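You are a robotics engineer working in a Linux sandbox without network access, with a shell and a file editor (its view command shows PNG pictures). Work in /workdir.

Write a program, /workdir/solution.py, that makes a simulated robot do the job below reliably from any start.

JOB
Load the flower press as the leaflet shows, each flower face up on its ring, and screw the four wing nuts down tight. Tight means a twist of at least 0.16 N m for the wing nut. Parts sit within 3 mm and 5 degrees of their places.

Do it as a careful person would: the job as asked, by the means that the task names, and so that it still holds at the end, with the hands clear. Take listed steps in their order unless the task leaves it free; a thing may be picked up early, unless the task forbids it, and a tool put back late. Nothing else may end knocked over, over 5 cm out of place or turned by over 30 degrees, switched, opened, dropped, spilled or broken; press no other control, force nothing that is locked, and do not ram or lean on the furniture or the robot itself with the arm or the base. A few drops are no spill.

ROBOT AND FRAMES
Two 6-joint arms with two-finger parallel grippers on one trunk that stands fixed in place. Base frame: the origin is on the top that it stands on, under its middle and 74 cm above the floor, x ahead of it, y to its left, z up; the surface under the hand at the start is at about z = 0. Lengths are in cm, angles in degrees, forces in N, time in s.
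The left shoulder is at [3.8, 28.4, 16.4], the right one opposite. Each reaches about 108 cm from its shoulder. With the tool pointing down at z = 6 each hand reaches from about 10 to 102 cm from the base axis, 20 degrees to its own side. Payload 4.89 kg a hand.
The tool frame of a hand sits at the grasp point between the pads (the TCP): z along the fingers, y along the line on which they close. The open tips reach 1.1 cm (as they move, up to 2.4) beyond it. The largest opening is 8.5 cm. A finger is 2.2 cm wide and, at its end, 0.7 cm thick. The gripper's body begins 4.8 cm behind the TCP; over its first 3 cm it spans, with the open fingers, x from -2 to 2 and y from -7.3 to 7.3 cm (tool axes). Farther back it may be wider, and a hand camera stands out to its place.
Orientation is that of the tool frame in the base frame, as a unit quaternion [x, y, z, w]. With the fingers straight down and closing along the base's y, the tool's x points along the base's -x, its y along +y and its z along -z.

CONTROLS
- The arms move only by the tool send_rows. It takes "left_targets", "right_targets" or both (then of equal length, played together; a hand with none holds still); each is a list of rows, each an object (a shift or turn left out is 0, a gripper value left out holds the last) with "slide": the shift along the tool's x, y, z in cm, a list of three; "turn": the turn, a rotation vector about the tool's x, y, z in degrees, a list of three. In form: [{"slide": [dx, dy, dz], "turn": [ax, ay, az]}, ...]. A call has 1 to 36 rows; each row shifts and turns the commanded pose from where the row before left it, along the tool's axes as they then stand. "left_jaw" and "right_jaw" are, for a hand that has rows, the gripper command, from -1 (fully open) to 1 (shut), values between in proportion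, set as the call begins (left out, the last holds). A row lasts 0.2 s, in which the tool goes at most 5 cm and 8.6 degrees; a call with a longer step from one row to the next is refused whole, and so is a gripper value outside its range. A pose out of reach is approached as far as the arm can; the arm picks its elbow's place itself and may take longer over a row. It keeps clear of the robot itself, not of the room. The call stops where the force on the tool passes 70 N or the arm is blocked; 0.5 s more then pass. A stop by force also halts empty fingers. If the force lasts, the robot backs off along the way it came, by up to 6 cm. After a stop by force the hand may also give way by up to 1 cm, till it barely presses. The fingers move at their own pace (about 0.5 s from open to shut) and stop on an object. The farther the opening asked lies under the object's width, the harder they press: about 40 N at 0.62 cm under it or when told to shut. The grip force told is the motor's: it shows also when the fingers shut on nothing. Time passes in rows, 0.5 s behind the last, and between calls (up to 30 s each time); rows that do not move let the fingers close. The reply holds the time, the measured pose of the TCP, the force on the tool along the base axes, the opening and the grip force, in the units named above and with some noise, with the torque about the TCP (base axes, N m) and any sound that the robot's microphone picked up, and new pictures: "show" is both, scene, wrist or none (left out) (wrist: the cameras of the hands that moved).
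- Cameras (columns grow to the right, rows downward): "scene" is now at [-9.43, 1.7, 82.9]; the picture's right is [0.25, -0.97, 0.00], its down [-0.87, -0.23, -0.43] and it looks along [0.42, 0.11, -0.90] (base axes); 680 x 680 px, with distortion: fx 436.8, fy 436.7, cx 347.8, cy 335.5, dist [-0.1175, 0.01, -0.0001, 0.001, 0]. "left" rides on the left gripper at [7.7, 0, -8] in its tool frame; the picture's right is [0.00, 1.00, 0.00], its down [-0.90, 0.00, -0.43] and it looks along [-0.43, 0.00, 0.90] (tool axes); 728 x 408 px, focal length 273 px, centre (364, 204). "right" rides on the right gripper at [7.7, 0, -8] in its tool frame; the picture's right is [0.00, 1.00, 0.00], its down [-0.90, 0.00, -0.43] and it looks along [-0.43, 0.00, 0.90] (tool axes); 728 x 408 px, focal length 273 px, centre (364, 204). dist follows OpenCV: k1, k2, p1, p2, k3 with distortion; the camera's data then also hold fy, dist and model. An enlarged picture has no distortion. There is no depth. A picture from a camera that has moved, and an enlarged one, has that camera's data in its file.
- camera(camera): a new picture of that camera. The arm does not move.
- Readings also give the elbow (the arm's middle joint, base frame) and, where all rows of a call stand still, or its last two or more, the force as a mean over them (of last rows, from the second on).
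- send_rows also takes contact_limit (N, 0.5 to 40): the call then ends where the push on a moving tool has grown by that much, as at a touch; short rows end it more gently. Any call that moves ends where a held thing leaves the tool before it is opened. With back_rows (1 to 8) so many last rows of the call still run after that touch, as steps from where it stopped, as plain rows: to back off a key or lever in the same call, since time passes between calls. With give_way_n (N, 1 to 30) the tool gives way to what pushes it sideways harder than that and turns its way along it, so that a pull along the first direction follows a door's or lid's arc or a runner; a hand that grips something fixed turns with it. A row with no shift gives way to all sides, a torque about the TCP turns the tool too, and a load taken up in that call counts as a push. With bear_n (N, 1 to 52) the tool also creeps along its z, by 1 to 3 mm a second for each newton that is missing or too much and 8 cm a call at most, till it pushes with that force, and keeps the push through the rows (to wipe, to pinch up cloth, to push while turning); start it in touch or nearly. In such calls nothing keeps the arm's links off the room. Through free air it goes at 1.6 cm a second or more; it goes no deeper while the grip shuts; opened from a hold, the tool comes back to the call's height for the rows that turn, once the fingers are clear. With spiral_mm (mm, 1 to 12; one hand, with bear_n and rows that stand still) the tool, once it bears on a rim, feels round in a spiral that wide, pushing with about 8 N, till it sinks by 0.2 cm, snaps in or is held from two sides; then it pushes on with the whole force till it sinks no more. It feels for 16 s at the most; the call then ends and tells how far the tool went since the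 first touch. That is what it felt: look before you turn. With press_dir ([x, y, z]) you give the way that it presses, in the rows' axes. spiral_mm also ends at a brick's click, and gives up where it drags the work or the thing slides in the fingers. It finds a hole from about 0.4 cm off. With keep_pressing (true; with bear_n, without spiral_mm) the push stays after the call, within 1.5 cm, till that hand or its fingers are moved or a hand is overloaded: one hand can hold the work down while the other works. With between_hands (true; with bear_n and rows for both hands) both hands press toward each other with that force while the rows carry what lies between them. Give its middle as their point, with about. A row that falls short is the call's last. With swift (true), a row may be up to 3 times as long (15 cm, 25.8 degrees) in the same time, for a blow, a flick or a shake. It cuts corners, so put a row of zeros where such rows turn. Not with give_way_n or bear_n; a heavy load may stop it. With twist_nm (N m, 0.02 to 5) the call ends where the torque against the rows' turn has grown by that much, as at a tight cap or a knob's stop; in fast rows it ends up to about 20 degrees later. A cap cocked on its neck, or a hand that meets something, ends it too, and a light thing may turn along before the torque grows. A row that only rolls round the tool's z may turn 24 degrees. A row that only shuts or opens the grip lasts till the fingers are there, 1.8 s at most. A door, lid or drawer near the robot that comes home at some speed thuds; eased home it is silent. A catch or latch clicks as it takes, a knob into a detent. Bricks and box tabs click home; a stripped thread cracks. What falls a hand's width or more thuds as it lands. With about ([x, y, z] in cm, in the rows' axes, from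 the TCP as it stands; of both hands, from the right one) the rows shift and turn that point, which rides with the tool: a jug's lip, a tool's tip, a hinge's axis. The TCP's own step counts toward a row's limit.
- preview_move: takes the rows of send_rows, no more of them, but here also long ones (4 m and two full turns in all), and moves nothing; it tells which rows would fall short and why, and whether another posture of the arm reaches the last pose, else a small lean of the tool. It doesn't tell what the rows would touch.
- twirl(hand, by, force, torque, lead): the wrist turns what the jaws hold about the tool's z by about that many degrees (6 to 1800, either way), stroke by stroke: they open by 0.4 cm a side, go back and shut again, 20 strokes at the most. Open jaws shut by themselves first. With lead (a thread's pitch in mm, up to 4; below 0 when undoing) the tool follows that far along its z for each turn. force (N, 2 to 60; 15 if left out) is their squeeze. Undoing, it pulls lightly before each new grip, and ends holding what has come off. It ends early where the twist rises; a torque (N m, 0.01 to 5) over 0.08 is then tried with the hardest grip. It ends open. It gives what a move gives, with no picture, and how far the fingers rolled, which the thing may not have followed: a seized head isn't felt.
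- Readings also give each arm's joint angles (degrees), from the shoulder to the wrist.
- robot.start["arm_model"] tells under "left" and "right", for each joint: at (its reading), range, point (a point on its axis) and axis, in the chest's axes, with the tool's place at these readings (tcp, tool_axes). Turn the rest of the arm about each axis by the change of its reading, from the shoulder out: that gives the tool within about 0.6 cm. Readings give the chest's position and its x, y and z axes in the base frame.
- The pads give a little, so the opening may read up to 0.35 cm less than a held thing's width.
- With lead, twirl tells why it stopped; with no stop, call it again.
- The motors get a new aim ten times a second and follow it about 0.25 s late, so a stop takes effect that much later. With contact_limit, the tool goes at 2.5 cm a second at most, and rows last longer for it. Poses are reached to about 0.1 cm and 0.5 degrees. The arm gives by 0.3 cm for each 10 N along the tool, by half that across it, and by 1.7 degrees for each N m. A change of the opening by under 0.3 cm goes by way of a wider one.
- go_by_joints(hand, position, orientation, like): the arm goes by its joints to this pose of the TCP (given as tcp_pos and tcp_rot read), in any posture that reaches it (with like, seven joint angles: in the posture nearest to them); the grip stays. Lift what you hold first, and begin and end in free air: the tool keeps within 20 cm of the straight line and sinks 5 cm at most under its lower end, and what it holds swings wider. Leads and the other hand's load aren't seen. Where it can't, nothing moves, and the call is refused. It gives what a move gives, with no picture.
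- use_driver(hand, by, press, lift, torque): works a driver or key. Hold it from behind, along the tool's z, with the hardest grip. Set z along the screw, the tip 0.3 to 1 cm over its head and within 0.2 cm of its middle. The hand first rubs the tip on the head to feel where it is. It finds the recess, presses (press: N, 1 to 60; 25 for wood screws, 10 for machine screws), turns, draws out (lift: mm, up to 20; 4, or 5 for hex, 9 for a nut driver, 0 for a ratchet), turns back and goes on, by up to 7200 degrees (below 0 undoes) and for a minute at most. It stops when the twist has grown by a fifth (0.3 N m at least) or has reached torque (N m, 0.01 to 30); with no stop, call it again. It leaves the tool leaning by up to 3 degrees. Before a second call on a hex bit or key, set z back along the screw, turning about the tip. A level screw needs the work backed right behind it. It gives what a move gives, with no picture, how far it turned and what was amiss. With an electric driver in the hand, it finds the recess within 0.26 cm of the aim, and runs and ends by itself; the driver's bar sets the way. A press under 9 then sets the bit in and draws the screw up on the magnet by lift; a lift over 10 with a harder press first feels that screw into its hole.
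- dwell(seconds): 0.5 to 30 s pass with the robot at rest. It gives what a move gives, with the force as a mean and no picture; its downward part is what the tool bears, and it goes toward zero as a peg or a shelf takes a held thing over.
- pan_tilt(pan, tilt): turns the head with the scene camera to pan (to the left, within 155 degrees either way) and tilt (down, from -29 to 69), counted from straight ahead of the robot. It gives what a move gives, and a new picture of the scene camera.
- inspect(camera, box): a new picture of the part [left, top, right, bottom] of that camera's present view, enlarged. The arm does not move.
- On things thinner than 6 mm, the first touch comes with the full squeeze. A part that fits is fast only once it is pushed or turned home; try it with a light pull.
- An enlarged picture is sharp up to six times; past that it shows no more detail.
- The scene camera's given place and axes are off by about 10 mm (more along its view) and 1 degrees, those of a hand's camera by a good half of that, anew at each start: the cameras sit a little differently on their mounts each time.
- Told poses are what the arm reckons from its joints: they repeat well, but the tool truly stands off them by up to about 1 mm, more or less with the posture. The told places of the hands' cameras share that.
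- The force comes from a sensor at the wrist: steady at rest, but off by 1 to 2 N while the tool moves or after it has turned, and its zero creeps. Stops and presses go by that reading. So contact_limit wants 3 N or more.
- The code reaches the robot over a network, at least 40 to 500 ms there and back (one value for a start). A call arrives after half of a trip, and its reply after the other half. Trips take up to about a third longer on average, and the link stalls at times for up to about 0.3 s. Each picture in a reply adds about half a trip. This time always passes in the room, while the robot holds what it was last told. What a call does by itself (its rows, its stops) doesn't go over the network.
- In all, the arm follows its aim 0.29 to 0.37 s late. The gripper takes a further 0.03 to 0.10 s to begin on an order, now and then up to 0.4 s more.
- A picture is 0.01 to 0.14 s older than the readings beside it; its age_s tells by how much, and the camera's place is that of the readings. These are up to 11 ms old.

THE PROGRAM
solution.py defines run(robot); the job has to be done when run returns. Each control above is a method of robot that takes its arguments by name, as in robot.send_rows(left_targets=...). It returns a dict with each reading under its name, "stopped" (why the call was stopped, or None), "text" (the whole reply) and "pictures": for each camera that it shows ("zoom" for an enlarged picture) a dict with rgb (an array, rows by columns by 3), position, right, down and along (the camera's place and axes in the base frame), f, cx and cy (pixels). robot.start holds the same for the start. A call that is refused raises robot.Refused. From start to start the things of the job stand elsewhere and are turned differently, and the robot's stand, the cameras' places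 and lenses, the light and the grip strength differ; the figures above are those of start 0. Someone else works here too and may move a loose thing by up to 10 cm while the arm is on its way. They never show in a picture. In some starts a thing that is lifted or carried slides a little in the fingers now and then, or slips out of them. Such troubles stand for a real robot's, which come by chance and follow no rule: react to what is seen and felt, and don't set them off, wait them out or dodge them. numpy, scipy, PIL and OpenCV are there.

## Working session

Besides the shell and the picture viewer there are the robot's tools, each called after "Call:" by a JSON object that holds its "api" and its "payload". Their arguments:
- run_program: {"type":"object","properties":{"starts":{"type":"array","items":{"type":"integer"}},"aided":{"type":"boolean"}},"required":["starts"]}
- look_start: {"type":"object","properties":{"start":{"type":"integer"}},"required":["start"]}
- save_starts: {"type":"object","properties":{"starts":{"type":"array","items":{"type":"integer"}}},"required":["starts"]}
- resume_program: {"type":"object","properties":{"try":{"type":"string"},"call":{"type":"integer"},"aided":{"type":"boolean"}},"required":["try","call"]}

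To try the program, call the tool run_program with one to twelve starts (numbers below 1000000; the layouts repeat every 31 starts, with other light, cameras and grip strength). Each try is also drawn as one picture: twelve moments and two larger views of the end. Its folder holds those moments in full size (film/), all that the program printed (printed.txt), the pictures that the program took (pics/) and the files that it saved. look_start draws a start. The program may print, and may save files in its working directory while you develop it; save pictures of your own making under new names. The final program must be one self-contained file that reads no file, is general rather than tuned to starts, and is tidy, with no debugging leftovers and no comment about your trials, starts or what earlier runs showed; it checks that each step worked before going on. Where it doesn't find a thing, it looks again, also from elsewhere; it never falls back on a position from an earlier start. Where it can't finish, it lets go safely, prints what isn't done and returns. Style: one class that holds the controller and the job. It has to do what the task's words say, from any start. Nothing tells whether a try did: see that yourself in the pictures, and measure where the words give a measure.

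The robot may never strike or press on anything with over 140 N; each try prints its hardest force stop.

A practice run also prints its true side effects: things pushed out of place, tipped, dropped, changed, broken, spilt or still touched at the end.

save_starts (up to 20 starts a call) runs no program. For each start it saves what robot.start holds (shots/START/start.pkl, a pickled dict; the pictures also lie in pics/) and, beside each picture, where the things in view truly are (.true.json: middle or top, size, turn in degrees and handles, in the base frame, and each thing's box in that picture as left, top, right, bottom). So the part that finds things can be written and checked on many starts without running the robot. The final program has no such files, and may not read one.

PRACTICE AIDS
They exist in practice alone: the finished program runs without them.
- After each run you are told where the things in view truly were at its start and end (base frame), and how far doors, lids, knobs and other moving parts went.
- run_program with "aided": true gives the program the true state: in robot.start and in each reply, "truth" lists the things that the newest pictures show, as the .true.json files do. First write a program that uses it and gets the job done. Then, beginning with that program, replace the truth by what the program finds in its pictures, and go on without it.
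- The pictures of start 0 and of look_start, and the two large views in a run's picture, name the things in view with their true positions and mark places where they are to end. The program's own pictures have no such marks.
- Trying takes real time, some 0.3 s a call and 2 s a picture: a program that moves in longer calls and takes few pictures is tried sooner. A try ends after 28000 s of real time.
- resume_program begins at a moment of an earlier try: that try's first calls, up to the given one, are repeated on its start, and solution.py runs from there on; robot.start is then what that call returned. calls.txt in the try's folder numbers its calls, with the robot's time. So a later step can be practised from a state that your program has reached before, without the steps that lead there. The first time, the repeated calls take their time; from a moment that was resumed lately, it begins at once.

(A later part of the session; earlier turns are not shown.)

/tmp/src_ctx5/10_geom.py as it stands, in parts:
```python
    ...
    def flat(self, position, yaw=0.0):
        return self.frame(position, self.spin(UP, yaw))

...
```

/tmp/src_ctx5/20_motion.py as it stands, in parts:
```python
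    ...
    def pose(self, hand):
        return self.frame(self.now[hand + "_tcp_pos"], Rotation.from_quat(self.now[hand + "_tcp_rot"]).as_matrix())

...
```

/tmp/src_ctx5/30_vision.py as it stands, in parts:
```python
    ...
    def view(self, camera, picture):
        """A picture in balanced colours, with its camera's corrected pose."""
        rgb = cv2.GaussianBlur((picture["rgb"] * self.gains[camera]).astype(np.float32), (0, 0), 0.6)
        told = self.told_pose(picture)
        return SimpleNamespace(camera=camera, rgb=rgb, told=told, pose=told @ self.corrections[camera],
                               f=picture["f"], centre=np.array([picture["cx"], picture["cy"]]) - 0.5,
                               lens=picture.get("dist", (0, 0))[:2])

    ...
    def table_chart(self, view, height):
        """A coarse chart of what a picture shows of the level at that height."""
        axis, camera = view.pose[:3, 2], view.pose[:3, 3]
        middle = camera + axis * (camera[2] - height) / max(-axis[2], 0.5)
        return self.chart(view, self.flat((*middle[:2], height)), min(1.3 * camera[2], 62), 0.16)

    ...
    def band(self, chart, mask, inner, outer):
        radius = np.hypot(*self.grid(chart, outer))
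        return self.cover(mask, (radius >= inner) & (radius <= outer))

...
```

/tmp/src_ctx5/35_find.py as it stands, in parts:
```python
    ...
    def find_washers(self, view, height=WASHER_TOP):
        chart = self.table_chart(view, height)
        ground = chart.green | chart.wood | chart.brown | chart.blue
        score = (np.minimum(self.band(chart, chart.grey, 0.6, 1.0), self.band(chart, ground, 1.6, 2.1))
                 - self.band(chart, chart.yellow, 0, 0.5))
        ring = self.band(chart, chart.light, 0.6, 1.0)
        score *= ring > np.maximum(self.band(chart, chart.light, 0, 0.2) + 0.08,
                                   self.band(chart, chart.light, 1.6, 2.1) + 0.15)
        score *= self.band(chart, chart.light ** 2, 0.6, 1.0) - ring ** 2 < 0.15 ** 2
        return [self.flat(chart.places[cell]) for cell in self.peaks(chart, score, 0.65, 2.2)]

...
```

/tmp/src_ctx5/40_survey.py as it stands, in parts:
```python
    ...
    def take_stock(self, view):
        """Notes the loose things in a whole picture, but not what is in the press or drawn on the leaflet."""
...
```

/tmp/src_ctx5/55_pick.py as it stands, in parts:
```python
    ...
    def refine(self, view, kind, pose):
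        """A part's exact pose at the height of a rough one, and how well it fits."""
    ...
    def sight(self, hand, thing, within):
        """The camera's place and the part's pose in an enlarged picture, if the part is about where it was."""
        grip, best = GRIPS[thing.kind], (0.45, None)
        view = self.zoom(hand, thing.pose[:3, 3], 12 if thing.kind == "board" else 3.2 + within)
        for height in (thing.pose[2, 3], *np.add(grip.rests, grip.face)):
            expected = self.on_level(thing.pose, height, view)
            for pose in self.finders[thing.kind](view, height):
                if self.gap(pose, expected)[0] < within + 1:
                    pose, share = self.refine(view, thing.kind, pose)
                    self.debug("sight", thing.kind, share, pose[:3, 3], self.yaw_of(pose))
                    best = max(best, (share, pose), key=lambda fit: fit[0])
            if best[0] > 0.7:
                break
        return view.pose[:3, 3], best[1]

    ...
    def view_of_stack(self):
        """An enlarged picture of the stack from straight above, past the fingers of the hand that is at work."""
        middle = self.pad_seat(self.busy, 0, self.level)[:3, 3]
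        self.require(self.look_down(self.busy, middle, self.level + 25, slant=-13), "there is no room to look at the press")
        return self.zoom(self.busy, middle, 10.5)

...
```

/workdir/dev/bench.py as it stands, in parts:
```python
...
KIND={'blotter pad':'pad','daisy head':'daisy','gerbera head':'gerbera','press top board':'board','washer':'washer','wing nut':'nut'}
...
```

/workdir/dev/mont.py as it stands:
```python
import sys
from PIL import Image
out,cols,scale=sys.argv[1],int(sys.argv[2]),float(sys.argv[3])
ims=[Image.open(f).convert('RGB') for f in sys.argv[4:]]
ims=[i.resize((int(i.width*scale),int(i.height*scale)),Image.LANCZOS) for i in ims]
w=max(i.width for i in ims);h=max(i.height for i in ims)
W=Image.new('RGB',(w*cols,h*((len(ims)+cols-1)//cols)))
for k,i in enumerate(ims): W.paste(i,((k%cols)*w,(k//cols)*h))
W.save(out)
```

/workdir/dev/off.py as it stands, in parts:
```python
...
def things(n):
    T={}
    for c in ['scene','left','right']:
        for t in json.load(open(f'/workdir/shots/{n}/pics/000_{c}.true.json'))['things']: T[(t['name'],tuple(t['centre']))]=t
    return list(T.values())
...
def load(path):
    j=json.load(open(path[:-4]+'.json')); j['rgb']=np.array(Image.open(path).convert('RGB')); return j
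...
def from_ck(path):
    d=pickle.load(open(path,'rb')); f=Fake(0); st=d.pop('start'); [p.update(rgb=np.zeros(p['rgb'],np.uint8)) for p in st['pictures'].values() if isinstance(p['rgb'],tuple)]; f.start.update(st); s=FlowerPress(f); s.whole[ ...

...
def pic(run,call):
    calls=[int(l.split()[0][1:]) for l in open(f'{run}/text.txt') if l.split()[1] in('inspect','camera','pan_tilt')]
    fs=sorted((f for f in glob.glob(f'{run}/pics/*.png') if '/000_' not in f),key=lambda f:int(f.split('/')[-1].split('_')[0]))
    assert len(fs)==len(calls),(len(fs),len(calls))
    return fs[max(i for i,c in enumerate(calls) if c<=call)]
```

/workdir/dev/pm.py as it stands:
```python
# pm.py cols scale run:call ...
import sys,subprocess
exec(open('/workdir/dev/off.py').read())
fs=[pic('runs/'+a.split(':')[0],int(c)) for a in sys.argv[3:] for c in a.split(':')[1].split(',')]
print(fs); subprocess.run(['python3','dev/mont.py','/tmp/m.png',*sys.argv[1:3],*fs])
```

Call:
{"api": "run_program", "payload": {"starts": [0,3,14]}}

```text
start 0: the program ran to its end; ended at 1139 s after 797 calls; force stops 0; side effects: none; picture: runs/045_start0/film.png
truly, at the start (base frame, cm): blotter pad middle [25.0, 32.4, 2.9], turned -75.0 degrees; blotter pad middle [25.8, 52.3, 2.9], turned -108.0 degrees; blotter pad middle [48.2, 42.5, 2.9], turned -101.0 degrees; daisy head middle [46.7, 19.1, 2.3], turned -91.0 degrees; daisy head middle [46.5, 11.9, 2.3], turned -91.0 degrees; daisy head middle [46.4, 4.7, 2.3], turned -91.0 degrees; daisy head middle [46.2, -2.5, 2.3], turned -91.0 degrees; gerbera head middle [46.1, -10.5, 2.3], turned -91.0 degrees; press top board middle [24.1, -7.6, 4.6], turned -68.0 degrees; washer middle [25.0, -22.2, 1.9], turned -90.0 degrees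; washer middle [30.0, -22.2, 1.9], turned -90.0 degrees; washer middle [35.0, -22.2, 1.9], turned -90.0 degrees; washer middle [40.0, -22.2, 1.9], turned -90.0 degrees; wing nut middle [43.5, -34.9, 1.0], turned 174.0 degrees; wing nut middle [53.5, -26.6, 1.0], turned -13.0 degrees; wing nut middle [10.9, -22.8, 1.0], turned 160.0 degrees
truly, at the end (base frame, cm): blotter pad middle [25.0, 32.4, 2.9], turned -75.0 degrees; blotter pad middle [30.5, 12.9, 2.2], turned -179.0 degrees; blotter pad middle [48.2, 42.5, 2.9], turned -101.0 degrees; daisy head middle [33.2, 15.8, 2.7], turned -12.0 degrees; daisy head middle [33.2, 15.8, 3.1], turned -11.0 degrees; daisy head middle [33.2, 15.8, 3.5], turned -12.0 degrees; daisy head middle [33.2, 15.8, 4.0], turned 13.0 degrees; gerbera head middle [46.1, -10.5, 2.3], turned -91.0 degrees; press top board middle [24.1, -7.6, 4.6], turned -68.0 degrees; washer middle [25.0, -22.2, 1.9], turned -90.0 degrees; washer middle [30.0, -22.2, 1.9], turned -90.0 degrees; washer middle [35.0, -22.2, 1.9], turned -90.0 degrees; washer middle [40.0, -22.2, 1.9], turned -90.0 degrees; wing nut middle [43.5, -34.9, 1.0], turned 174.0 degrees; wing nut middle [53.5, -26.6, 1.0], turned -13.0 degrees; wing nut middle [10.9, -22.8, 1.0], turned 160.0 degrees
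Trying again: no loose daisy is to be seen
Trying again: no loose daisy is to be seen
Trying again: no loose daisy is to be seen
Trying again: no loose daisy is to be seen
Trying again: no loose daisy is to be seen
Stopped: no loose daisy is to be seen. Not done: the daisies, the second pad, the gerbera, the third pad, the top board, the washers, putting on the wing nuts, tightening wing nut 1, tightening wing nut 2, tightening wing nut 3, tightening wing nut 4.

start 3: the program ran to its end; ended at 813 s after 570 calls; force stops 0; side effects: none; picture: runs/045_start3/film.png
truly, at the start (base frame, cm): blotter pad middle [19.7, 20.2, 2.9], turned -107.0 degrees; blotter pad middle [23.6, 46.1, 2.9], turned -57.0 degrees; blotter pad middle [46.6, 33.3, 2.9], turned -107.0 degrees; daisy head middle [45.2, 15.1, 2.3], turned -90.0 degrees; daisy head middle [45.2, 7.9, 2.3], turned -90.0 degrees; daisy head middle [45.3, 0.7, 2.3], turned -90.0 degrees; daisy head middle [45.3, -6.5, 2.3], turned -90.0 degrees; gerbera head middle [45.4, -14.5, 2.3], turned -90.0 degrees; press top board middle [32.7, -14.3, 4.6], turned -87.0 degrees; washer middle [26.4, -30.3, 1.9], turned -90.0 degrees; washer middle [31.4, -30.4, 1.9], turned -90.0 degrees; washer middle [36.4, -30.4, 1.9], turned -90.0 degrees; washer middle [41.4, -30.4, 1.9], turned -90.0 degrees; wing nut middle [46.1, -21.2, 1.0], turned -21.0 degrees; wing nut middle [16.0, -9.0, 1.0], turned 30.0 degrees; wing nut middle [32.0, -42.5, 1.0], turned 82.0 degrees
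truly, at the end (base frame, cm): blotter pad middle [30.7, 3.0, 2.1], turned -90.0 degrees; blotter pad middle [30.3, 3.0, 3.3], turned 0.0 degrees; blotter pad middle [30.5, 3.0, 4.5], turned 0.0 degrees; press top board middle [30.5, 2.9, 7.0], turned -90.0 degrees; washer middle [26.4, -30.3, 1.9], turned -90.0 degrees; washer middle [36.6, 9.2, 6.2], turned -29.0 degrees; washer middle [36.4, -30.4, 1.9], turned -90.0 degrees; washer middle [41.4, -30.4, 1.9], turned -90.0 degrees; wing nut middle [46.1, -21.2, 1.0], turned -21.0 degrees; wing nut middle [16.0, -9.0, 1.0], turned 30.0 degrees; wing nut middle [32.0, -42.5, 1.0], turned 82.0 degrees; wing nut middle [14.1, -19.9, 1.0], turned 173.0 degrees; rest block middle [23.6, 46.1, 1.3], turned -57.0 degrees; parts board middle [33.9, -33.2, 0.9], turned -90.0 degrees; rest block middle [46.6, 33.3, 1.3], turned -107.0 degrees; clay plant pot middle [63.0, 55.0, 7.0], turned -90.0 degrees
Trying again: no loose daisy is to be seen
Trying again: a washer is not where it was
Trying again: a washer is not where it was
Trying again: a washer is not where it was
Trying again: a washer is not where it was
Trying again: a washer is not where it was
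Trying again: a washer is not where it was
Stopped: a washer is not where it was. Not done: the washers, putting on the wing nuts, tightening wing nut 1, tightening wing nut 2, tightening wing nut 3, tightening wing nut 4.

start 14: the program ran to its end; ended at 1313 s after 792 calls; force stops 0; side effects: none; picture: runs/045_start14/film.png
truly, at the start (base frame, cm): blotter pad middle [18.5, 26.2, 2.9], turned -77.0 degrees; blotter pad middle [21.2, 50.7, 2.9], turned -81.0 degrees; blotter pad middle [52.2, 37.6, 2.9], turned -74.0 degrees; daisy head middle [46.0, 23.8, 2.3], turned -90.0 degrees; daisy head middle [46.0, 16.6, 2.3], turned -90.0 degrees; daisy head middle [46.0, 9.4, 2.3], turned -90.0 degrees; daisy head middle [46.0, 2.2, 2.3], turned -90.0 degrees; gerbera head middle [46.0, -5.8, 2.3], turned -90.0 degrees; press top board middle [31.9, -6.4, 4.6], turned -79.0 degrees; washer middle [24.5, -20.5, 1.9], turned -93.0 degrees; washer middle [29.5, -20.8, 1.9], turned -93.0 degrees; washer middle [34.5, -21.1, 1.9], turned -93.0 degrees; washer middle [39.5, -21.4, 1.9], turned -93.0 degrees; wing nut middle [45.3, -19.4, 1.0], turned 121.0 degrees; wing nut middle [55.0, -30.7, 1.0], turned 154.0 degrees; wing nut middle [47.4, -26.6, 1.0], turned 78.0 degrees
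truly, at the end (base frame, cm): blotter pad middle [30.6, 12.9, 2.2], turned -90.0 degrees; blotter pad middle [21.2, 50.7, 2.9], turned -81.0 degrees; blotter pad middle [52.2, 37.6, 2.9], turned -74.0 degrees; daisy head middle [33.4, 15.7, 3.2], turned -11.0 degrees; daisy head middle [33.7, 15.4, 2.7], turned -13.0 degrees; daisy head middle [33.5, 15.8, 3.7], turned -12.0 degrees; daisy head middle [33.3, 15.6, 4.2], turned 11.0 degrees; gerbera head middle [46.0, -5.8, 2.3], turned -90.0 degrees; press top board middle [31.9, -6.4, 4.6], turned -79.0 degrees; washer middle [24.5, -20.5, 1.9], turned -93.0 degrees; washer middle [29.5, -20.8, 1.9], turned -93.0 degrees; washer middle [34.5, -21.1, 1.9], turned -93.0 degrees; washer middle [39.5, -21.4, 1.9], turned -93.0 degrees; wing nut middle [45.3, -19.4, 1.0], turned 121.0 degrees; wing nut middle [55.0, -30.7, 1.0], turned 154.0 degrees; wing nut middle [47.4, -26.6, 1.0], turned 78.0 degrees
Trying again: no loose daisy is to be seen
Trying again: no loose daisy is to be seen
Trying again: no loose daisy is to be seen
Trying again: no loose daisy is to be seen
Trying again: no loose daisy is to be seen
Stopped: no loose daisy is to be seen. Not done: the daisies, the second pad, the gerbera, the third pad, the top board, the washers, putting on the wing nuts, tightening wing nut 1, tightening wing nut 2, tightening wing nut 3, tightening wing nut 4.
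```

```bash
cd /workdir; sed 's/np.float64//g' runs/045_start0/log.txt | cut -c1-260 | sed -n 5,36p; grep -n "rings\|bolts \[" runs/045_start3/log.txt | sed 's/np.float64//g' | cut -c1-260
```

```text
[118s #100] checkpoint s1
[118s #101] plan 1.073 left [25.86 52.34] 1 180 179.952
[127s #104] close 0.922 [25.92 52.45  3.2   0.    0.   72.29]
[140s #112] head sees 0.983
[140s #112] grip change [ 0.28 -0.06  0.    0.    0.    0.06]
[142s #113] down left [37.15, 12.88, 16.13] F [-0.3, 0.7, 0.3] T [-0.06, -0.11, 0.09] w 0.68 39.6 
[144s #114] down left [37.04, 12.91, 11.75] F [-0.2, -0.2, -0.2] T [0.0, -0.05, -0.02] w 0.68 39.2 
[144s #115] head sees 0.967
[144s #115] grip change [ 0.01  0.01  0.   -0.    0.   -0.04]
[146s #116] down left [36.86, 12.94, 10.6] F [0.2, -1.0, -0.4] T [0.03, 0.01, -0.03] w 0.68 39.8 
[152s #120] head sees 0.972
[152s #120] laid pad [ 0.08  0.04 -0.24  0.02  0.06  0.47]
[152s #120] checkpoint s2
[157s #124] rings 0.733 [-0.07 -0.04  0.    0.    0.    0.44] [((0.5), [-0.29, 0.32]), (0.0, [0.0, 0.0]), ((0.31), [-0.28, 0.72]), (0.0, [0.0, 0.0])]
[157s #125] pick daisy left [46.79 19.13  2.3 ] daisy 330 0 1.807 0
[161s #128] sight daisy 1.0 [46.65 19.06  2.3 ] 0.0
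[163s #131] sight daisy 1.0 [46.58 19.1   2.3 ] 0.0
[163s #131] locate daisy [46.64 19.05  2.15] miss 0.003
[169s #136] gripped left [46.65, 19.02, 3.88] F [0.2, -0.3, 0.4] T [0.05, 0.03, -0.02] w 3.95 1.2 
[170s #138] in hand daisy 0.722 [ 0.01 -0.02  0.   -0.   -0.   -0.  ]
[175s #143] in hand daisy 0.722 [ 0.14 -0.02  0.    0.    0.    0.  ]
[184s #151] rings 0.85 [-0.06 -0.02  0.    0.    0.    0.42] [((0.33), [-0.1, -0.13]), (0.0, [0.0, 0.0]), (0.0, [0.0, 0.0]), (0.0, [0.0, 0.0])]
[184s #152] pick daisy left [46.5  11.84  2.3 ] daisy 330 0 1.793 0
[187s #155] sight daisy 1.0 [46.5  11.85  2.3 ] 0.0
[189s #158] sight daisy 1.0 [46.45 11.86  2.3 ] 0.0
[189s #158] locate daisy [46.5  11.85  2.22] miss 0.012
[196s #163] gripped left [46.5, 11.83, 3.97] F [0.4, 0.3, 0.6] T [-0.05, 0.05, 0.0] w 3.95 0.8 
[197s #165] in hand daisy 0.722 [0.01 0.   0.   0.   0.   0.  ]
[202s #170] in hand daisy 0.722 [ 0.05  0.01 -0.   -0.   -0.   -0.  ]
[213s #181] rings 0.839 [-0.04 -0.02  0.    0.    0.    0.41] [((0.33), [0.01, -0.09]), (0.0, [0.0, 0.0]), (0.0, [0.0, 0.0]), (0.0, [0.0, 0.0])]
[213s #182] pick daisy left [46.28  4.58  2.3 ] daisy 330 0 1.731 0
[216s #185] sight daisy 1.0 [46.32  4.66  2.3 ] 0.0
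18:[185s #124] rings 0.733 [ 0.19  0.05  0.    0.    0.   -0.24] [(0.0, [0.0, 0.0]), (0.0, [0.0, 0.0]), (0.0, [0.0, 0.0]), ((0.47), [0.59, 0.18])]
26:[215s #151] rings 0.822 [ 0.16  0.02  0.    0.    0.   -0.18] [((0.86), [-0.07, -0.05]), (0.0, [0.0, 0.0]), (0.0, [0.0, 0.0]), (0.0, [0.0, 0.0])]
34:[254s #183] rings 0.783 [ 0.15  0.01  0.    0.    0.   -0.18] [((0.92), [-0.06, -0.04]), ((0.69), [-0.06, -0.06]), (0.0, [0.0, 0.0]), (0.0, [0.0, 0.0])]
42:[288s #213] rings 0.767 [ 0.16  0.    0.    0.    0.   -0.19] [((0.89), [-0.06, -0.05]), ((0.75), [-0.07, -0.06]), ((1.0), [-0.02, -0.03]), (0.0, [0.0, 0.0])]
50:[323s #242] rings 0.739 [ 0.16  0.02  0.    0.    0.   -0.16] [((0.86), [-0.06, -0.04]), ((0.86), [-0.08, -0.05]), ((1.0), [-0.01, -0.02]), ((0.5), [-0.04, -0.02])]
52:[492s #335] rings 0.789 [ 0.16  0.06  0.    0.    0.   -0.24] [((0.86), [-0.05, -0.02]), ((1.0), [-0.07, -0.03]), ((1.0), [-0.02, -0.01]), ((1.0), [-0.02, 0.04])]
66:[539s #361] rings 0.678 [-0.14 -0.05  0.    0.    0.    0.02] [(0.0, [0.0, 0.0])]
74:[575s #390] rings 0.789 [-0.18  0.02  0.    0.    0.    0.02] [((1.0), [0.1, -0.07])]
97:[655s #438] bolts [((0.14), [-0.54, -0.02]), ((0.12), [0.22, -0.22]), ((0.14), [-0.39, -0.18]), ((0.15), [0.62, -0.14])]
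100:[676s #455] bolts [((0.15), [-0.41, 0.21]), ((0.15), [0.34, 0.32]), ((0.11), [-0.33, 0.4]), ((0.25), [0.55, 0.26])]
110:[714s #486] bolts [((0.56), [-0.13, 0.01]), ((0.15), [0.33, 0.39]), ((0.12), [-0.48, 0.4]), ((0.15), [0.48, -0.02])]
113:[731s #501] bolts [((0.56), [-0.09, 0.03]), ((0.06), [0.34, 0.35]), ((0.15), [-0.45, 0.41]), ((0.1), [0.09, 0.2])]
116:[748s #516] bolts [((0.51), [-0.06, 0.05]), ((0.07), [0.28, 0.35]), ((0.11), [-0.16, 0.3]), ((0.14), [0.19, 0.2])]
119:[765s #531] bolts [((0.47), [-0.08, 0.04]), ((0.14), [0.36, 0.32]), ((0.1), [-0.31, 0.42]), ((0.25), [0.7, 0.07])]
122:[782s #546] bolts [((0.58), [-0.13, 0.03]), ((0.15), [0.24, 0.33]), ((0.15), [-0.18, 0.31]), ((0.24), [0.57, 0.3])]
125:[800s #561] bolts [((0.5), [-0.1, 0.05]), ((0.1), [0.36, 0.33]), ((0.12), [-0.36, 0.42]), ((0.24), [0.64, 0.24])]
```

```bash
cd /workdir; python3 dev/pm.py 2 1 045_start0:124,151 045_start3:242,455,486,483
```

```text
['runs/045_start0/pics/146_zoom.png', 'runs/045_start0/pics/176_zoom.png', 'runs/045_start3/pics/274_zoom.png', 'runs/045_start3/pics/500_zoom.png', 'runs/045_start3/pics/532_zoom.png', 'runs/045_start3/pics/520_zoom.png']
```

View /tmp/m.png

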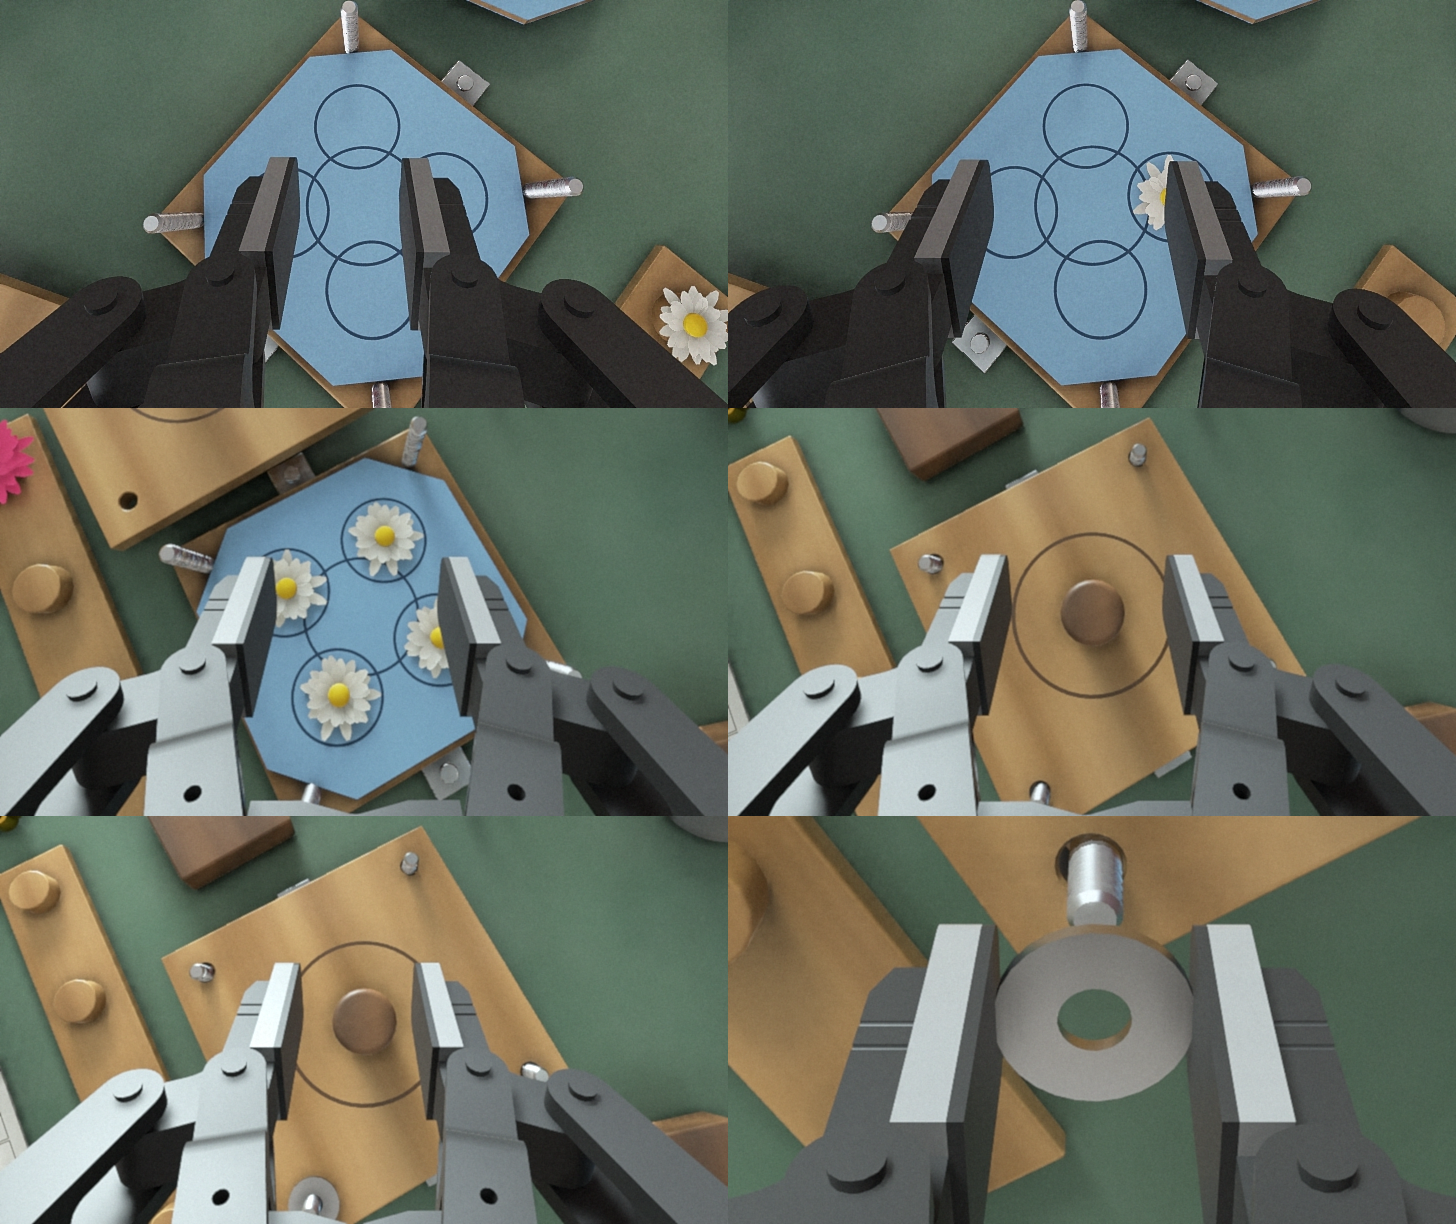

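```bash
cd /workdir; sed 's/np.float64//g' runs/045_start3/log.txt | cut -c1-200 | sed -n '97,116p'; sed -n 4p runs/045_start3/log.txt | cut -c150-700;  grep -h "grip change\|laid pad\|head sees" runs/045_start*/log.txt | cut -c1-100
```

```text
[655s #438] bolts [((0.14), [-0.54, -0.02]), ((0.12), [0.22, -0.22]), ((0.14), [-0.39, -0.18]), ((0.15), [0.62, -0.14])]
[660s #441] pick washer right [ 36.39 -30.7    2.  ] washer 358.21 0 2.766 0
[664s #444] SETBACK a washer is not where it was
[676s #455] bolts [((0.15), [-0.41, 0.21]), ((0.15), [0.34, 0.32]), ((0.11), [-0.33, 0.4]), ((0.25), [0.55, 0.26])]
[676s #456] pick washer right [ 31.24 -30.36   2.  ] washer 358.21 0 2.424 0
[680s #459] sight washer 0.958 [ 31.44 -30.42   2.  ] 0.0
[683s #462] sight washer 0.986 [ 31.45 -30.4    2.  ] 0.0
[683s #462] locate washer [ 31.44 -30.42   2.03] miss 0.015
[690s #466] gripped right [31.42, -30.36, 3.76] F [0.2, -0.2, 0.0] T [0.02, 0.03, -0.01] w 2.42 9.7 
[692s #468] in hand washer 0.847 [-0.01 -0.01  0.    0.    0.    0.  ]
[697s #472] tip 0.869 [0.   0.03 0.  ]
[699s #474] in hand washer 0.931 [-0.03  0.04  0.    0.    0.   -0.  ]
[708s #480] threaded washer 0.975
[714s #486] bolts [((0.56), [-0.13, 0.01]), ((0.15), [0.33, 0.39]), ((0.12), [-0.48, 0.4]), ((0.15), [0.48, -0.02])]
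[714s #487] pick washer right [ 36.36 -30.52   2.  ] washer 358.21 0 2.806 0
[718s #490] SETBACK a washer is not where it was
[731s #501] bolts [((0.56), [-0.09, 0.03]), ((0.06), [0.34, 0.35]), ((0.15), [-0.45, 0.41]), ((0.1), [0.09, 0.2])]
[731s #502] pick washer right [ 36.34 -30.56   2.  ] washer 358.21 0 2.766 0
[736s #505] SETBACK a washer is not where it was
[748s #516] bolts [((0.51), [-0.06, 0.05]), ((0.07), [0.28, 0.35]), ((0.11), [-0.16, 0.3]), ((0.14), [0.19, 0.2])]
, 33, -14), ('daisy', 45, 15), ('daisy', 45, 1), ('daisy', 45, 8), ('daisy', 45, -7), ('gerbera', 45, -14), ('washer', 27, -30), ('washer', 36, -31), ('washer', 41, -31), ('washer', 31, -30), ('nut', 14, -19), ('nut', 16, -9), ('nut', 32, -42), ('nut', 46, -21), ('pad', 20, 20), ('nut', 35, -5)] 178.21
[140s #112] head sees 0.983
[140s #112] grip change [ 0.28 -0.06  0.    0.    0.    0.06]
[144s #115] head sees 0.967
[144s #115] grip change [ 0.01  0.01  0.   -0.    0.   -0.04]
[152s #120] head sees 0.972
[152s #120] laid pad [ 0.08  0.04 -0.24  0.02  0.06  0.47]
[160s #112] head sees 0.972
[160s #112] grip change [ 0.29  0.03 -0.    0.   -0.    0.03]
[165s #115] head sees 0.994
[165s #115] grip change [-0.   -0.    0.   -0.   -0.   -0.02]
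[174s #120] head sees 0.961
[174s #120] laid pad [ 0.19  0.06 -0.27 -0.03 -0.05  0.19]
[164s #112] head sees 0.972
[164s #112] grip change [ 0.35  0.13  0.    0.    0.   -0.23]
[169s #115] head sees 0.989
[169s #115] grip change [-0.09 -0.05  0.   -0.   -0.    0.02]
[179s #120] head sees 0.961
[179s #120] laid pad [ 0.35  0.01 -0.33  0.28 -0.41 -0.12]
[521s #349] head sees 0.967
[521s #349] grip change [ 0.22  0.12  0.   -0.   -0.   -0.08]
[526s #352] head sees 0.978
[526s #352] grip change [-0.02 -0.01 -0.    0.   -0.   -0.03]
[535s #357] head sees 0.956
[535s #357] laid pad [-0.01 -0.02 -0.31  0.28 -0.35  0.08]
[608s #405] head sees 0.972
[608s #405] grip change [ 0.36  0.09  0.   -0.    0.    0.3 ]
[612s #408] head sees 0.972
[612s #408] grip change [-0.03 -0.02 -0.    0.   -0.    0.03]
[622s #413] head sees 0.961
[622s #413] laid pad [ 0.07  0.03 -0.34  0.26 -0.37  0.07]
```

```bash
cd /workdir; python3 dev/pm.py 2 1 045_start3:444,459,490,505; cat > dev/b5.py <<'P'
exec(open('/workdir/dev/bench.py').read())
run='runs/045_start3'
s=from_ck(glob.glob(run+'/ck_s7_*')[0])
for c in (444,459):
    v=s.view('right',load(pic(run,c)))
    chart=s.table_chart(v,2.0)
    for P in ((36.4,-30.4,2),(31.4,-30.4,2)):
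        cell=np.unravel_index(np.linalg.norm(chart.places-P,axis=2).argmin(),chart.light.shape)
        ground = chart.green | chart.wood | chart.brown | chart.blue
        ring=s.band(chart, chart.light, 0.6, 1.0)
        print(c,P,'grey',s.band(chart,chart.grey,.6,1)[cell],'ground',s.band(chart,ground,1.6,2.1)[cell],'ring',ring[cell],'hole',s.band(chart,chart.light,0,.2)[cell],'out',s.band(chart,chart.light,1.6,2.1)[cell],'sd',np.sqrt((s.band(chart, chart.light ** 2, 0.6, 1.0) - ring ** 2)[cell]), s.refine(v,'washer',s.flat(P))[1])
P
python3 dev/b5.py
```

```text
['runs/045_start3/pics/489_zoom.png', 'runs/045_start3/pics/504_zoom.png', 'runs/045_start3/pics/536_zoom.png', 'runs/045_start3/pics/552_zoom.png']
444 (36.4, -30.4, 2) grey 1.0 ground 0.975 ring 4.871555 hole 4.5101566 out 4.7812905 sd 0.024627969 0.9722222222222222
444 (31.4, -30.4, 2) grey 0.17105263 ground 0.37083337 ring 4.600852 hole 4.5 out 4.5623083 sd 0.22204721 0.0
459 (36.4, -30.4, 2) grey 0.59210527 ground 0.53333336 ring 4.698677 hole 4.5100737 out 4.6432548 sd 0.16817303 0.4861111111111111
459 (31.4, -30.4, 2) grey 1.0 ground 1.0 ring 4.8772926 hole 4.595951 out 4.7023573 sd 0.014810303 0.9583333333333334
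```

View /tmp/m.png

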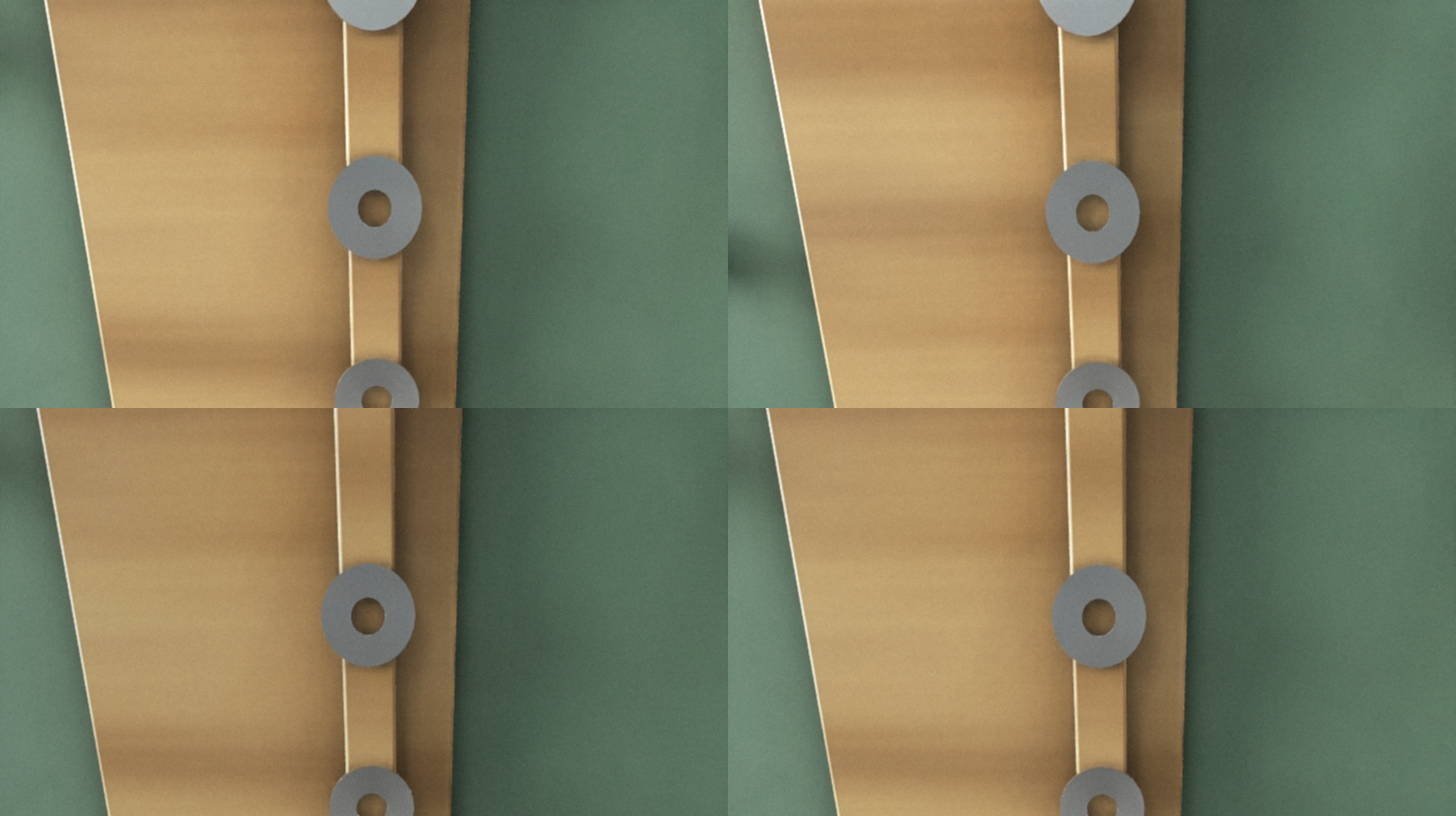

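```bash
cd /workdir; python3 - <<'P'
p='src/35_find.py'; t=open(p).read()
t=t.replace('''        score *= ring > np.maximum(self.band(chart, chart.light, 0, 0.2) + 0.08,
                                   self.band(chart, chart.light, 1.6, 2.1) + 0.15)
''','''        score *= ring > np.maximum(self.band(chart, chart.light, 0, 0.2), self.band(chart, chart.light, 1.6, 2.1) - 0.15)
''')
open(p,'w').write(t)
p='src/55_pick.py'; t=open(p).read()
t=t.replace("self.level + 25, slant=-13)","self.level + 28, slant=15.5)")
t=t.replace("for pose in self.finders[thing.kind](view, height):\n                if self.gap","for pose in self.finders[thing.kind](view, height) or [expected]:\n                if self.gap")
open(p,'w').write(t)
P
cat > dev/b6.py <<'P'
exec(open('/workdir/dev/bench.py').read())
import sys
for run in sys.argv[1:]:
    n=int(run.split('start')[1]); s=from_ck(glob.glob(run+'/ck_s1_*')[0])
    T=[(KIND[t['name']],np.array(t['centre'][:2])) for t in things(n) if t['name'] in KIND]
    for l in open(run+'/text.txt'):
        c=int(l.split()[0][1:])
        if l.split()[1]=='camera' and c<105:
            cam=l.split("'")[3]; v=s.view(cam,load(pic(run,c)))
            s.things=[t for t in s.things if t.kind not in s.finders]; s.take_stock(v)
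            out={}
            for t in s.things:
                if t.kind in('washer','nut'):
                    ok=any(k==t.kind and np.linalg.norm(p-t.pose[:2,3])<2 for k,p in T)
                    out.setdefault(t.kind+('' if ok else '?'),[]).append(t.pose[:2,3].round().astype(int).tolist())
            print(n,c,cam,{k:(v if '?' in k else len(v)) for k,v in out.items()})
P
(python3 dev/b6.py runs/041_start[0-3] > /tmp/a.txt & python3 dev/b6.py runs/041_start[45] runs/045_* > /tmp/b.txt; wait); cat /tmp/a.txt /tmp/b.txt | grep -v "{}"
```

```text
0 7 scene {'washer': 4, 'washer?': [[22, 62]], 'nut': 3, 'nut?': [[38, -36]]}
0 43 right {'washer': 4, 'nut?': [[38, -36]], 'nut': 2}
0 47 right {'washer': 3, 'nut': 1}
0 51 right {'washer': 4, 'nut': 3, 'nut?': [[38, -36]]}
0 89 left {'washer': 2, 'nut': 3, 'nut?': [[38, -35]]}
0 93 left {'washer': 4, 'washer?': [[11, 42]], 'nut': 1}
1 7 scene {'washer': 4, 'washer?': [[19, 58]], 'nut?': [[12, -31]], 'nut': 1}
1 43 right {'washer': 4, 'nut?': [[15, -37], [26, -43]], 'nut': 1}
1 47 right {'washer': 1, 'nut?': [[12, -31], [15, -37], [25, -43]], 'nut': 1}
1 51 right {'washer': 4, 'nut?': [[12, -31], [15, -38], [24, -5], [26, -44]], 'nut': 1}
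1 89 left {'washer': 4, 'nut?': [[12, -31], [15, -37], [26, -43]], 'nut': 1}
1 93 left {'washer': 1, 'washer?': [[11, 45]], 'nut?': [[12, -30]], 'nut': 1}
2 7 scene {'washer': 4, 'washer?': [[22, 61]], 'nut': 3, 'nut?': [[46, -20]]}
2 43 right {'washer': 4, 'nut': 3, 'nut?': [[46, -20]]}
2 47 right {'washer': 1, 'nut': 2, 'nut?': [[46, -20]]}
2 51 right {'washer': 4, 'nut': 3, 'nut?': [[46, -20]]}
2 89 left {'washer': 4, 'nut': 2, 'nut?': [[46, -20]]}
2 93 left {'washer': 3, 'washer?': [[11, 44], [8, 47]], 'nut': 1}
3 7 scene {'washer': 4, 'washer?': [[17, 59], [24, 41]], 'nut?': [[14, -20]], 'nut': 3}
3 43 right {'washer': 4, 'nut?': [[14, -20]], 'nut': 3}
3 47 right {'washer': 2, 'washer?': [[8, -50], [3, -37]], 'nut?': [[14, -20]], 'nut': 2}
3 51 right {'washer': 4, 'nut?': [[14, -20]], 'nut': 3}
3 89 left {'washer': 1, 'nut?': [[14, -20]], 'nut': 2}
3 93 left {'nut?': [[14, -20]], 'nut': 1}
4 7 scene {'washer': 4, 'washer?': [[20, 60]], 'nut': 2, 'nut?': [[12, -14], [35, 5]]}
4 43 right {'washer': 4, 'washer?': [[8, 49]], 'nut': 3}
4 47 right {'washer': 1, 'nut': 2, 'nut?': [[13, -14]]}
4 51 right {'washer': 4, 'nut': 2, 'nut?': [[13, -14]]}
4 89 left {'washer': 1, 'nut?': [[13, -14]], 'nut': 2}
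4 93 left {'washer': 3, 'washer?': [[10, 47], [11, 43]], 'nut': 2, 'nut?': [[13, -14]]}
5 7 scene {'washer': 4, 'washer?': [[20, 61]], 'nut': 3, 'nut?': [[36, -46]]}
5 43 right {'washer': 4, 'nut': 3, 'nut?': [[36, -46]]}
5 47 right {'washer': 1, 'nut': 2, 'nut?': [[36, -46]]}
5 51 right {'washer': 4, 'nut': 3, 'nut?': [[36, -46]]}
5 89 left {'washer': 3, 'nut': 2, 'nut?': [[36, -45]]}
5 93 left {'washer': 4, 'nut': 2}
0 7 scene {'washer': 4, 'washer?': [[22, 62]], 'nut': 3, 'nut?': [[38, -36]]}
0 43 right {'washer': 4, 'nut?': [[38, -36]], 'nut': 2}
0 47 right {'washer': 3, 'nut': 1}
0 51 right {'washer': 4, 'nut': 3, 'nut?': [[38, -36]]}
0 89 left {'washer': 2, 'nut': 3, 'nut?': [[38, -35]]}
0 93 left {'washer': 4, 'washer?': [[11, 42]], 'nut': 1}
14 7 scene {'washer': 4, 'washer?': [[19, 58]], 'nut?': [[29, -34]], 'nut': 3}
14 43 right {'washer': 4, 'nut?': [[29, -33]], 'nut': 3}
14 47 right {'washer': 2, 'nut?': [[29, -33]], 'nut': 2}
14 51 right {'washer': 4, 'nut?': [[30, -33]], 'nut': 2}
14 89 left {'washer': 4, 'nut?': [[29, -33]], 'nut': 3}
14 93 left {'washer': 4, 'washer?': [[11, 47]], 'nut': 2}
3 7 scene {'washer': 4, 'washer?': [[17, 59], [24, 41]], 'nut?': [[14, -20], [34, -6]], 'nut': 3}
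3 43 right {'washer': 4, 'nut?': [[14, -20]], 'nut': 3}
3 47 right {'washer': 2, 'washer?': [[10, -46], [8, -50], [3, -36]], 'nut?': [[14, -20], [35, -5]], 'nut': 2}
3 51 right {'washer': 4, 'nut?': [[15, -20]], 'nut': 3}
3 89 left {'washer': 1, 'nut?': [[14, -20]], 'nut': 2}
3 93 left {'nut?': [[14, -19]], 'nut': 1}
```

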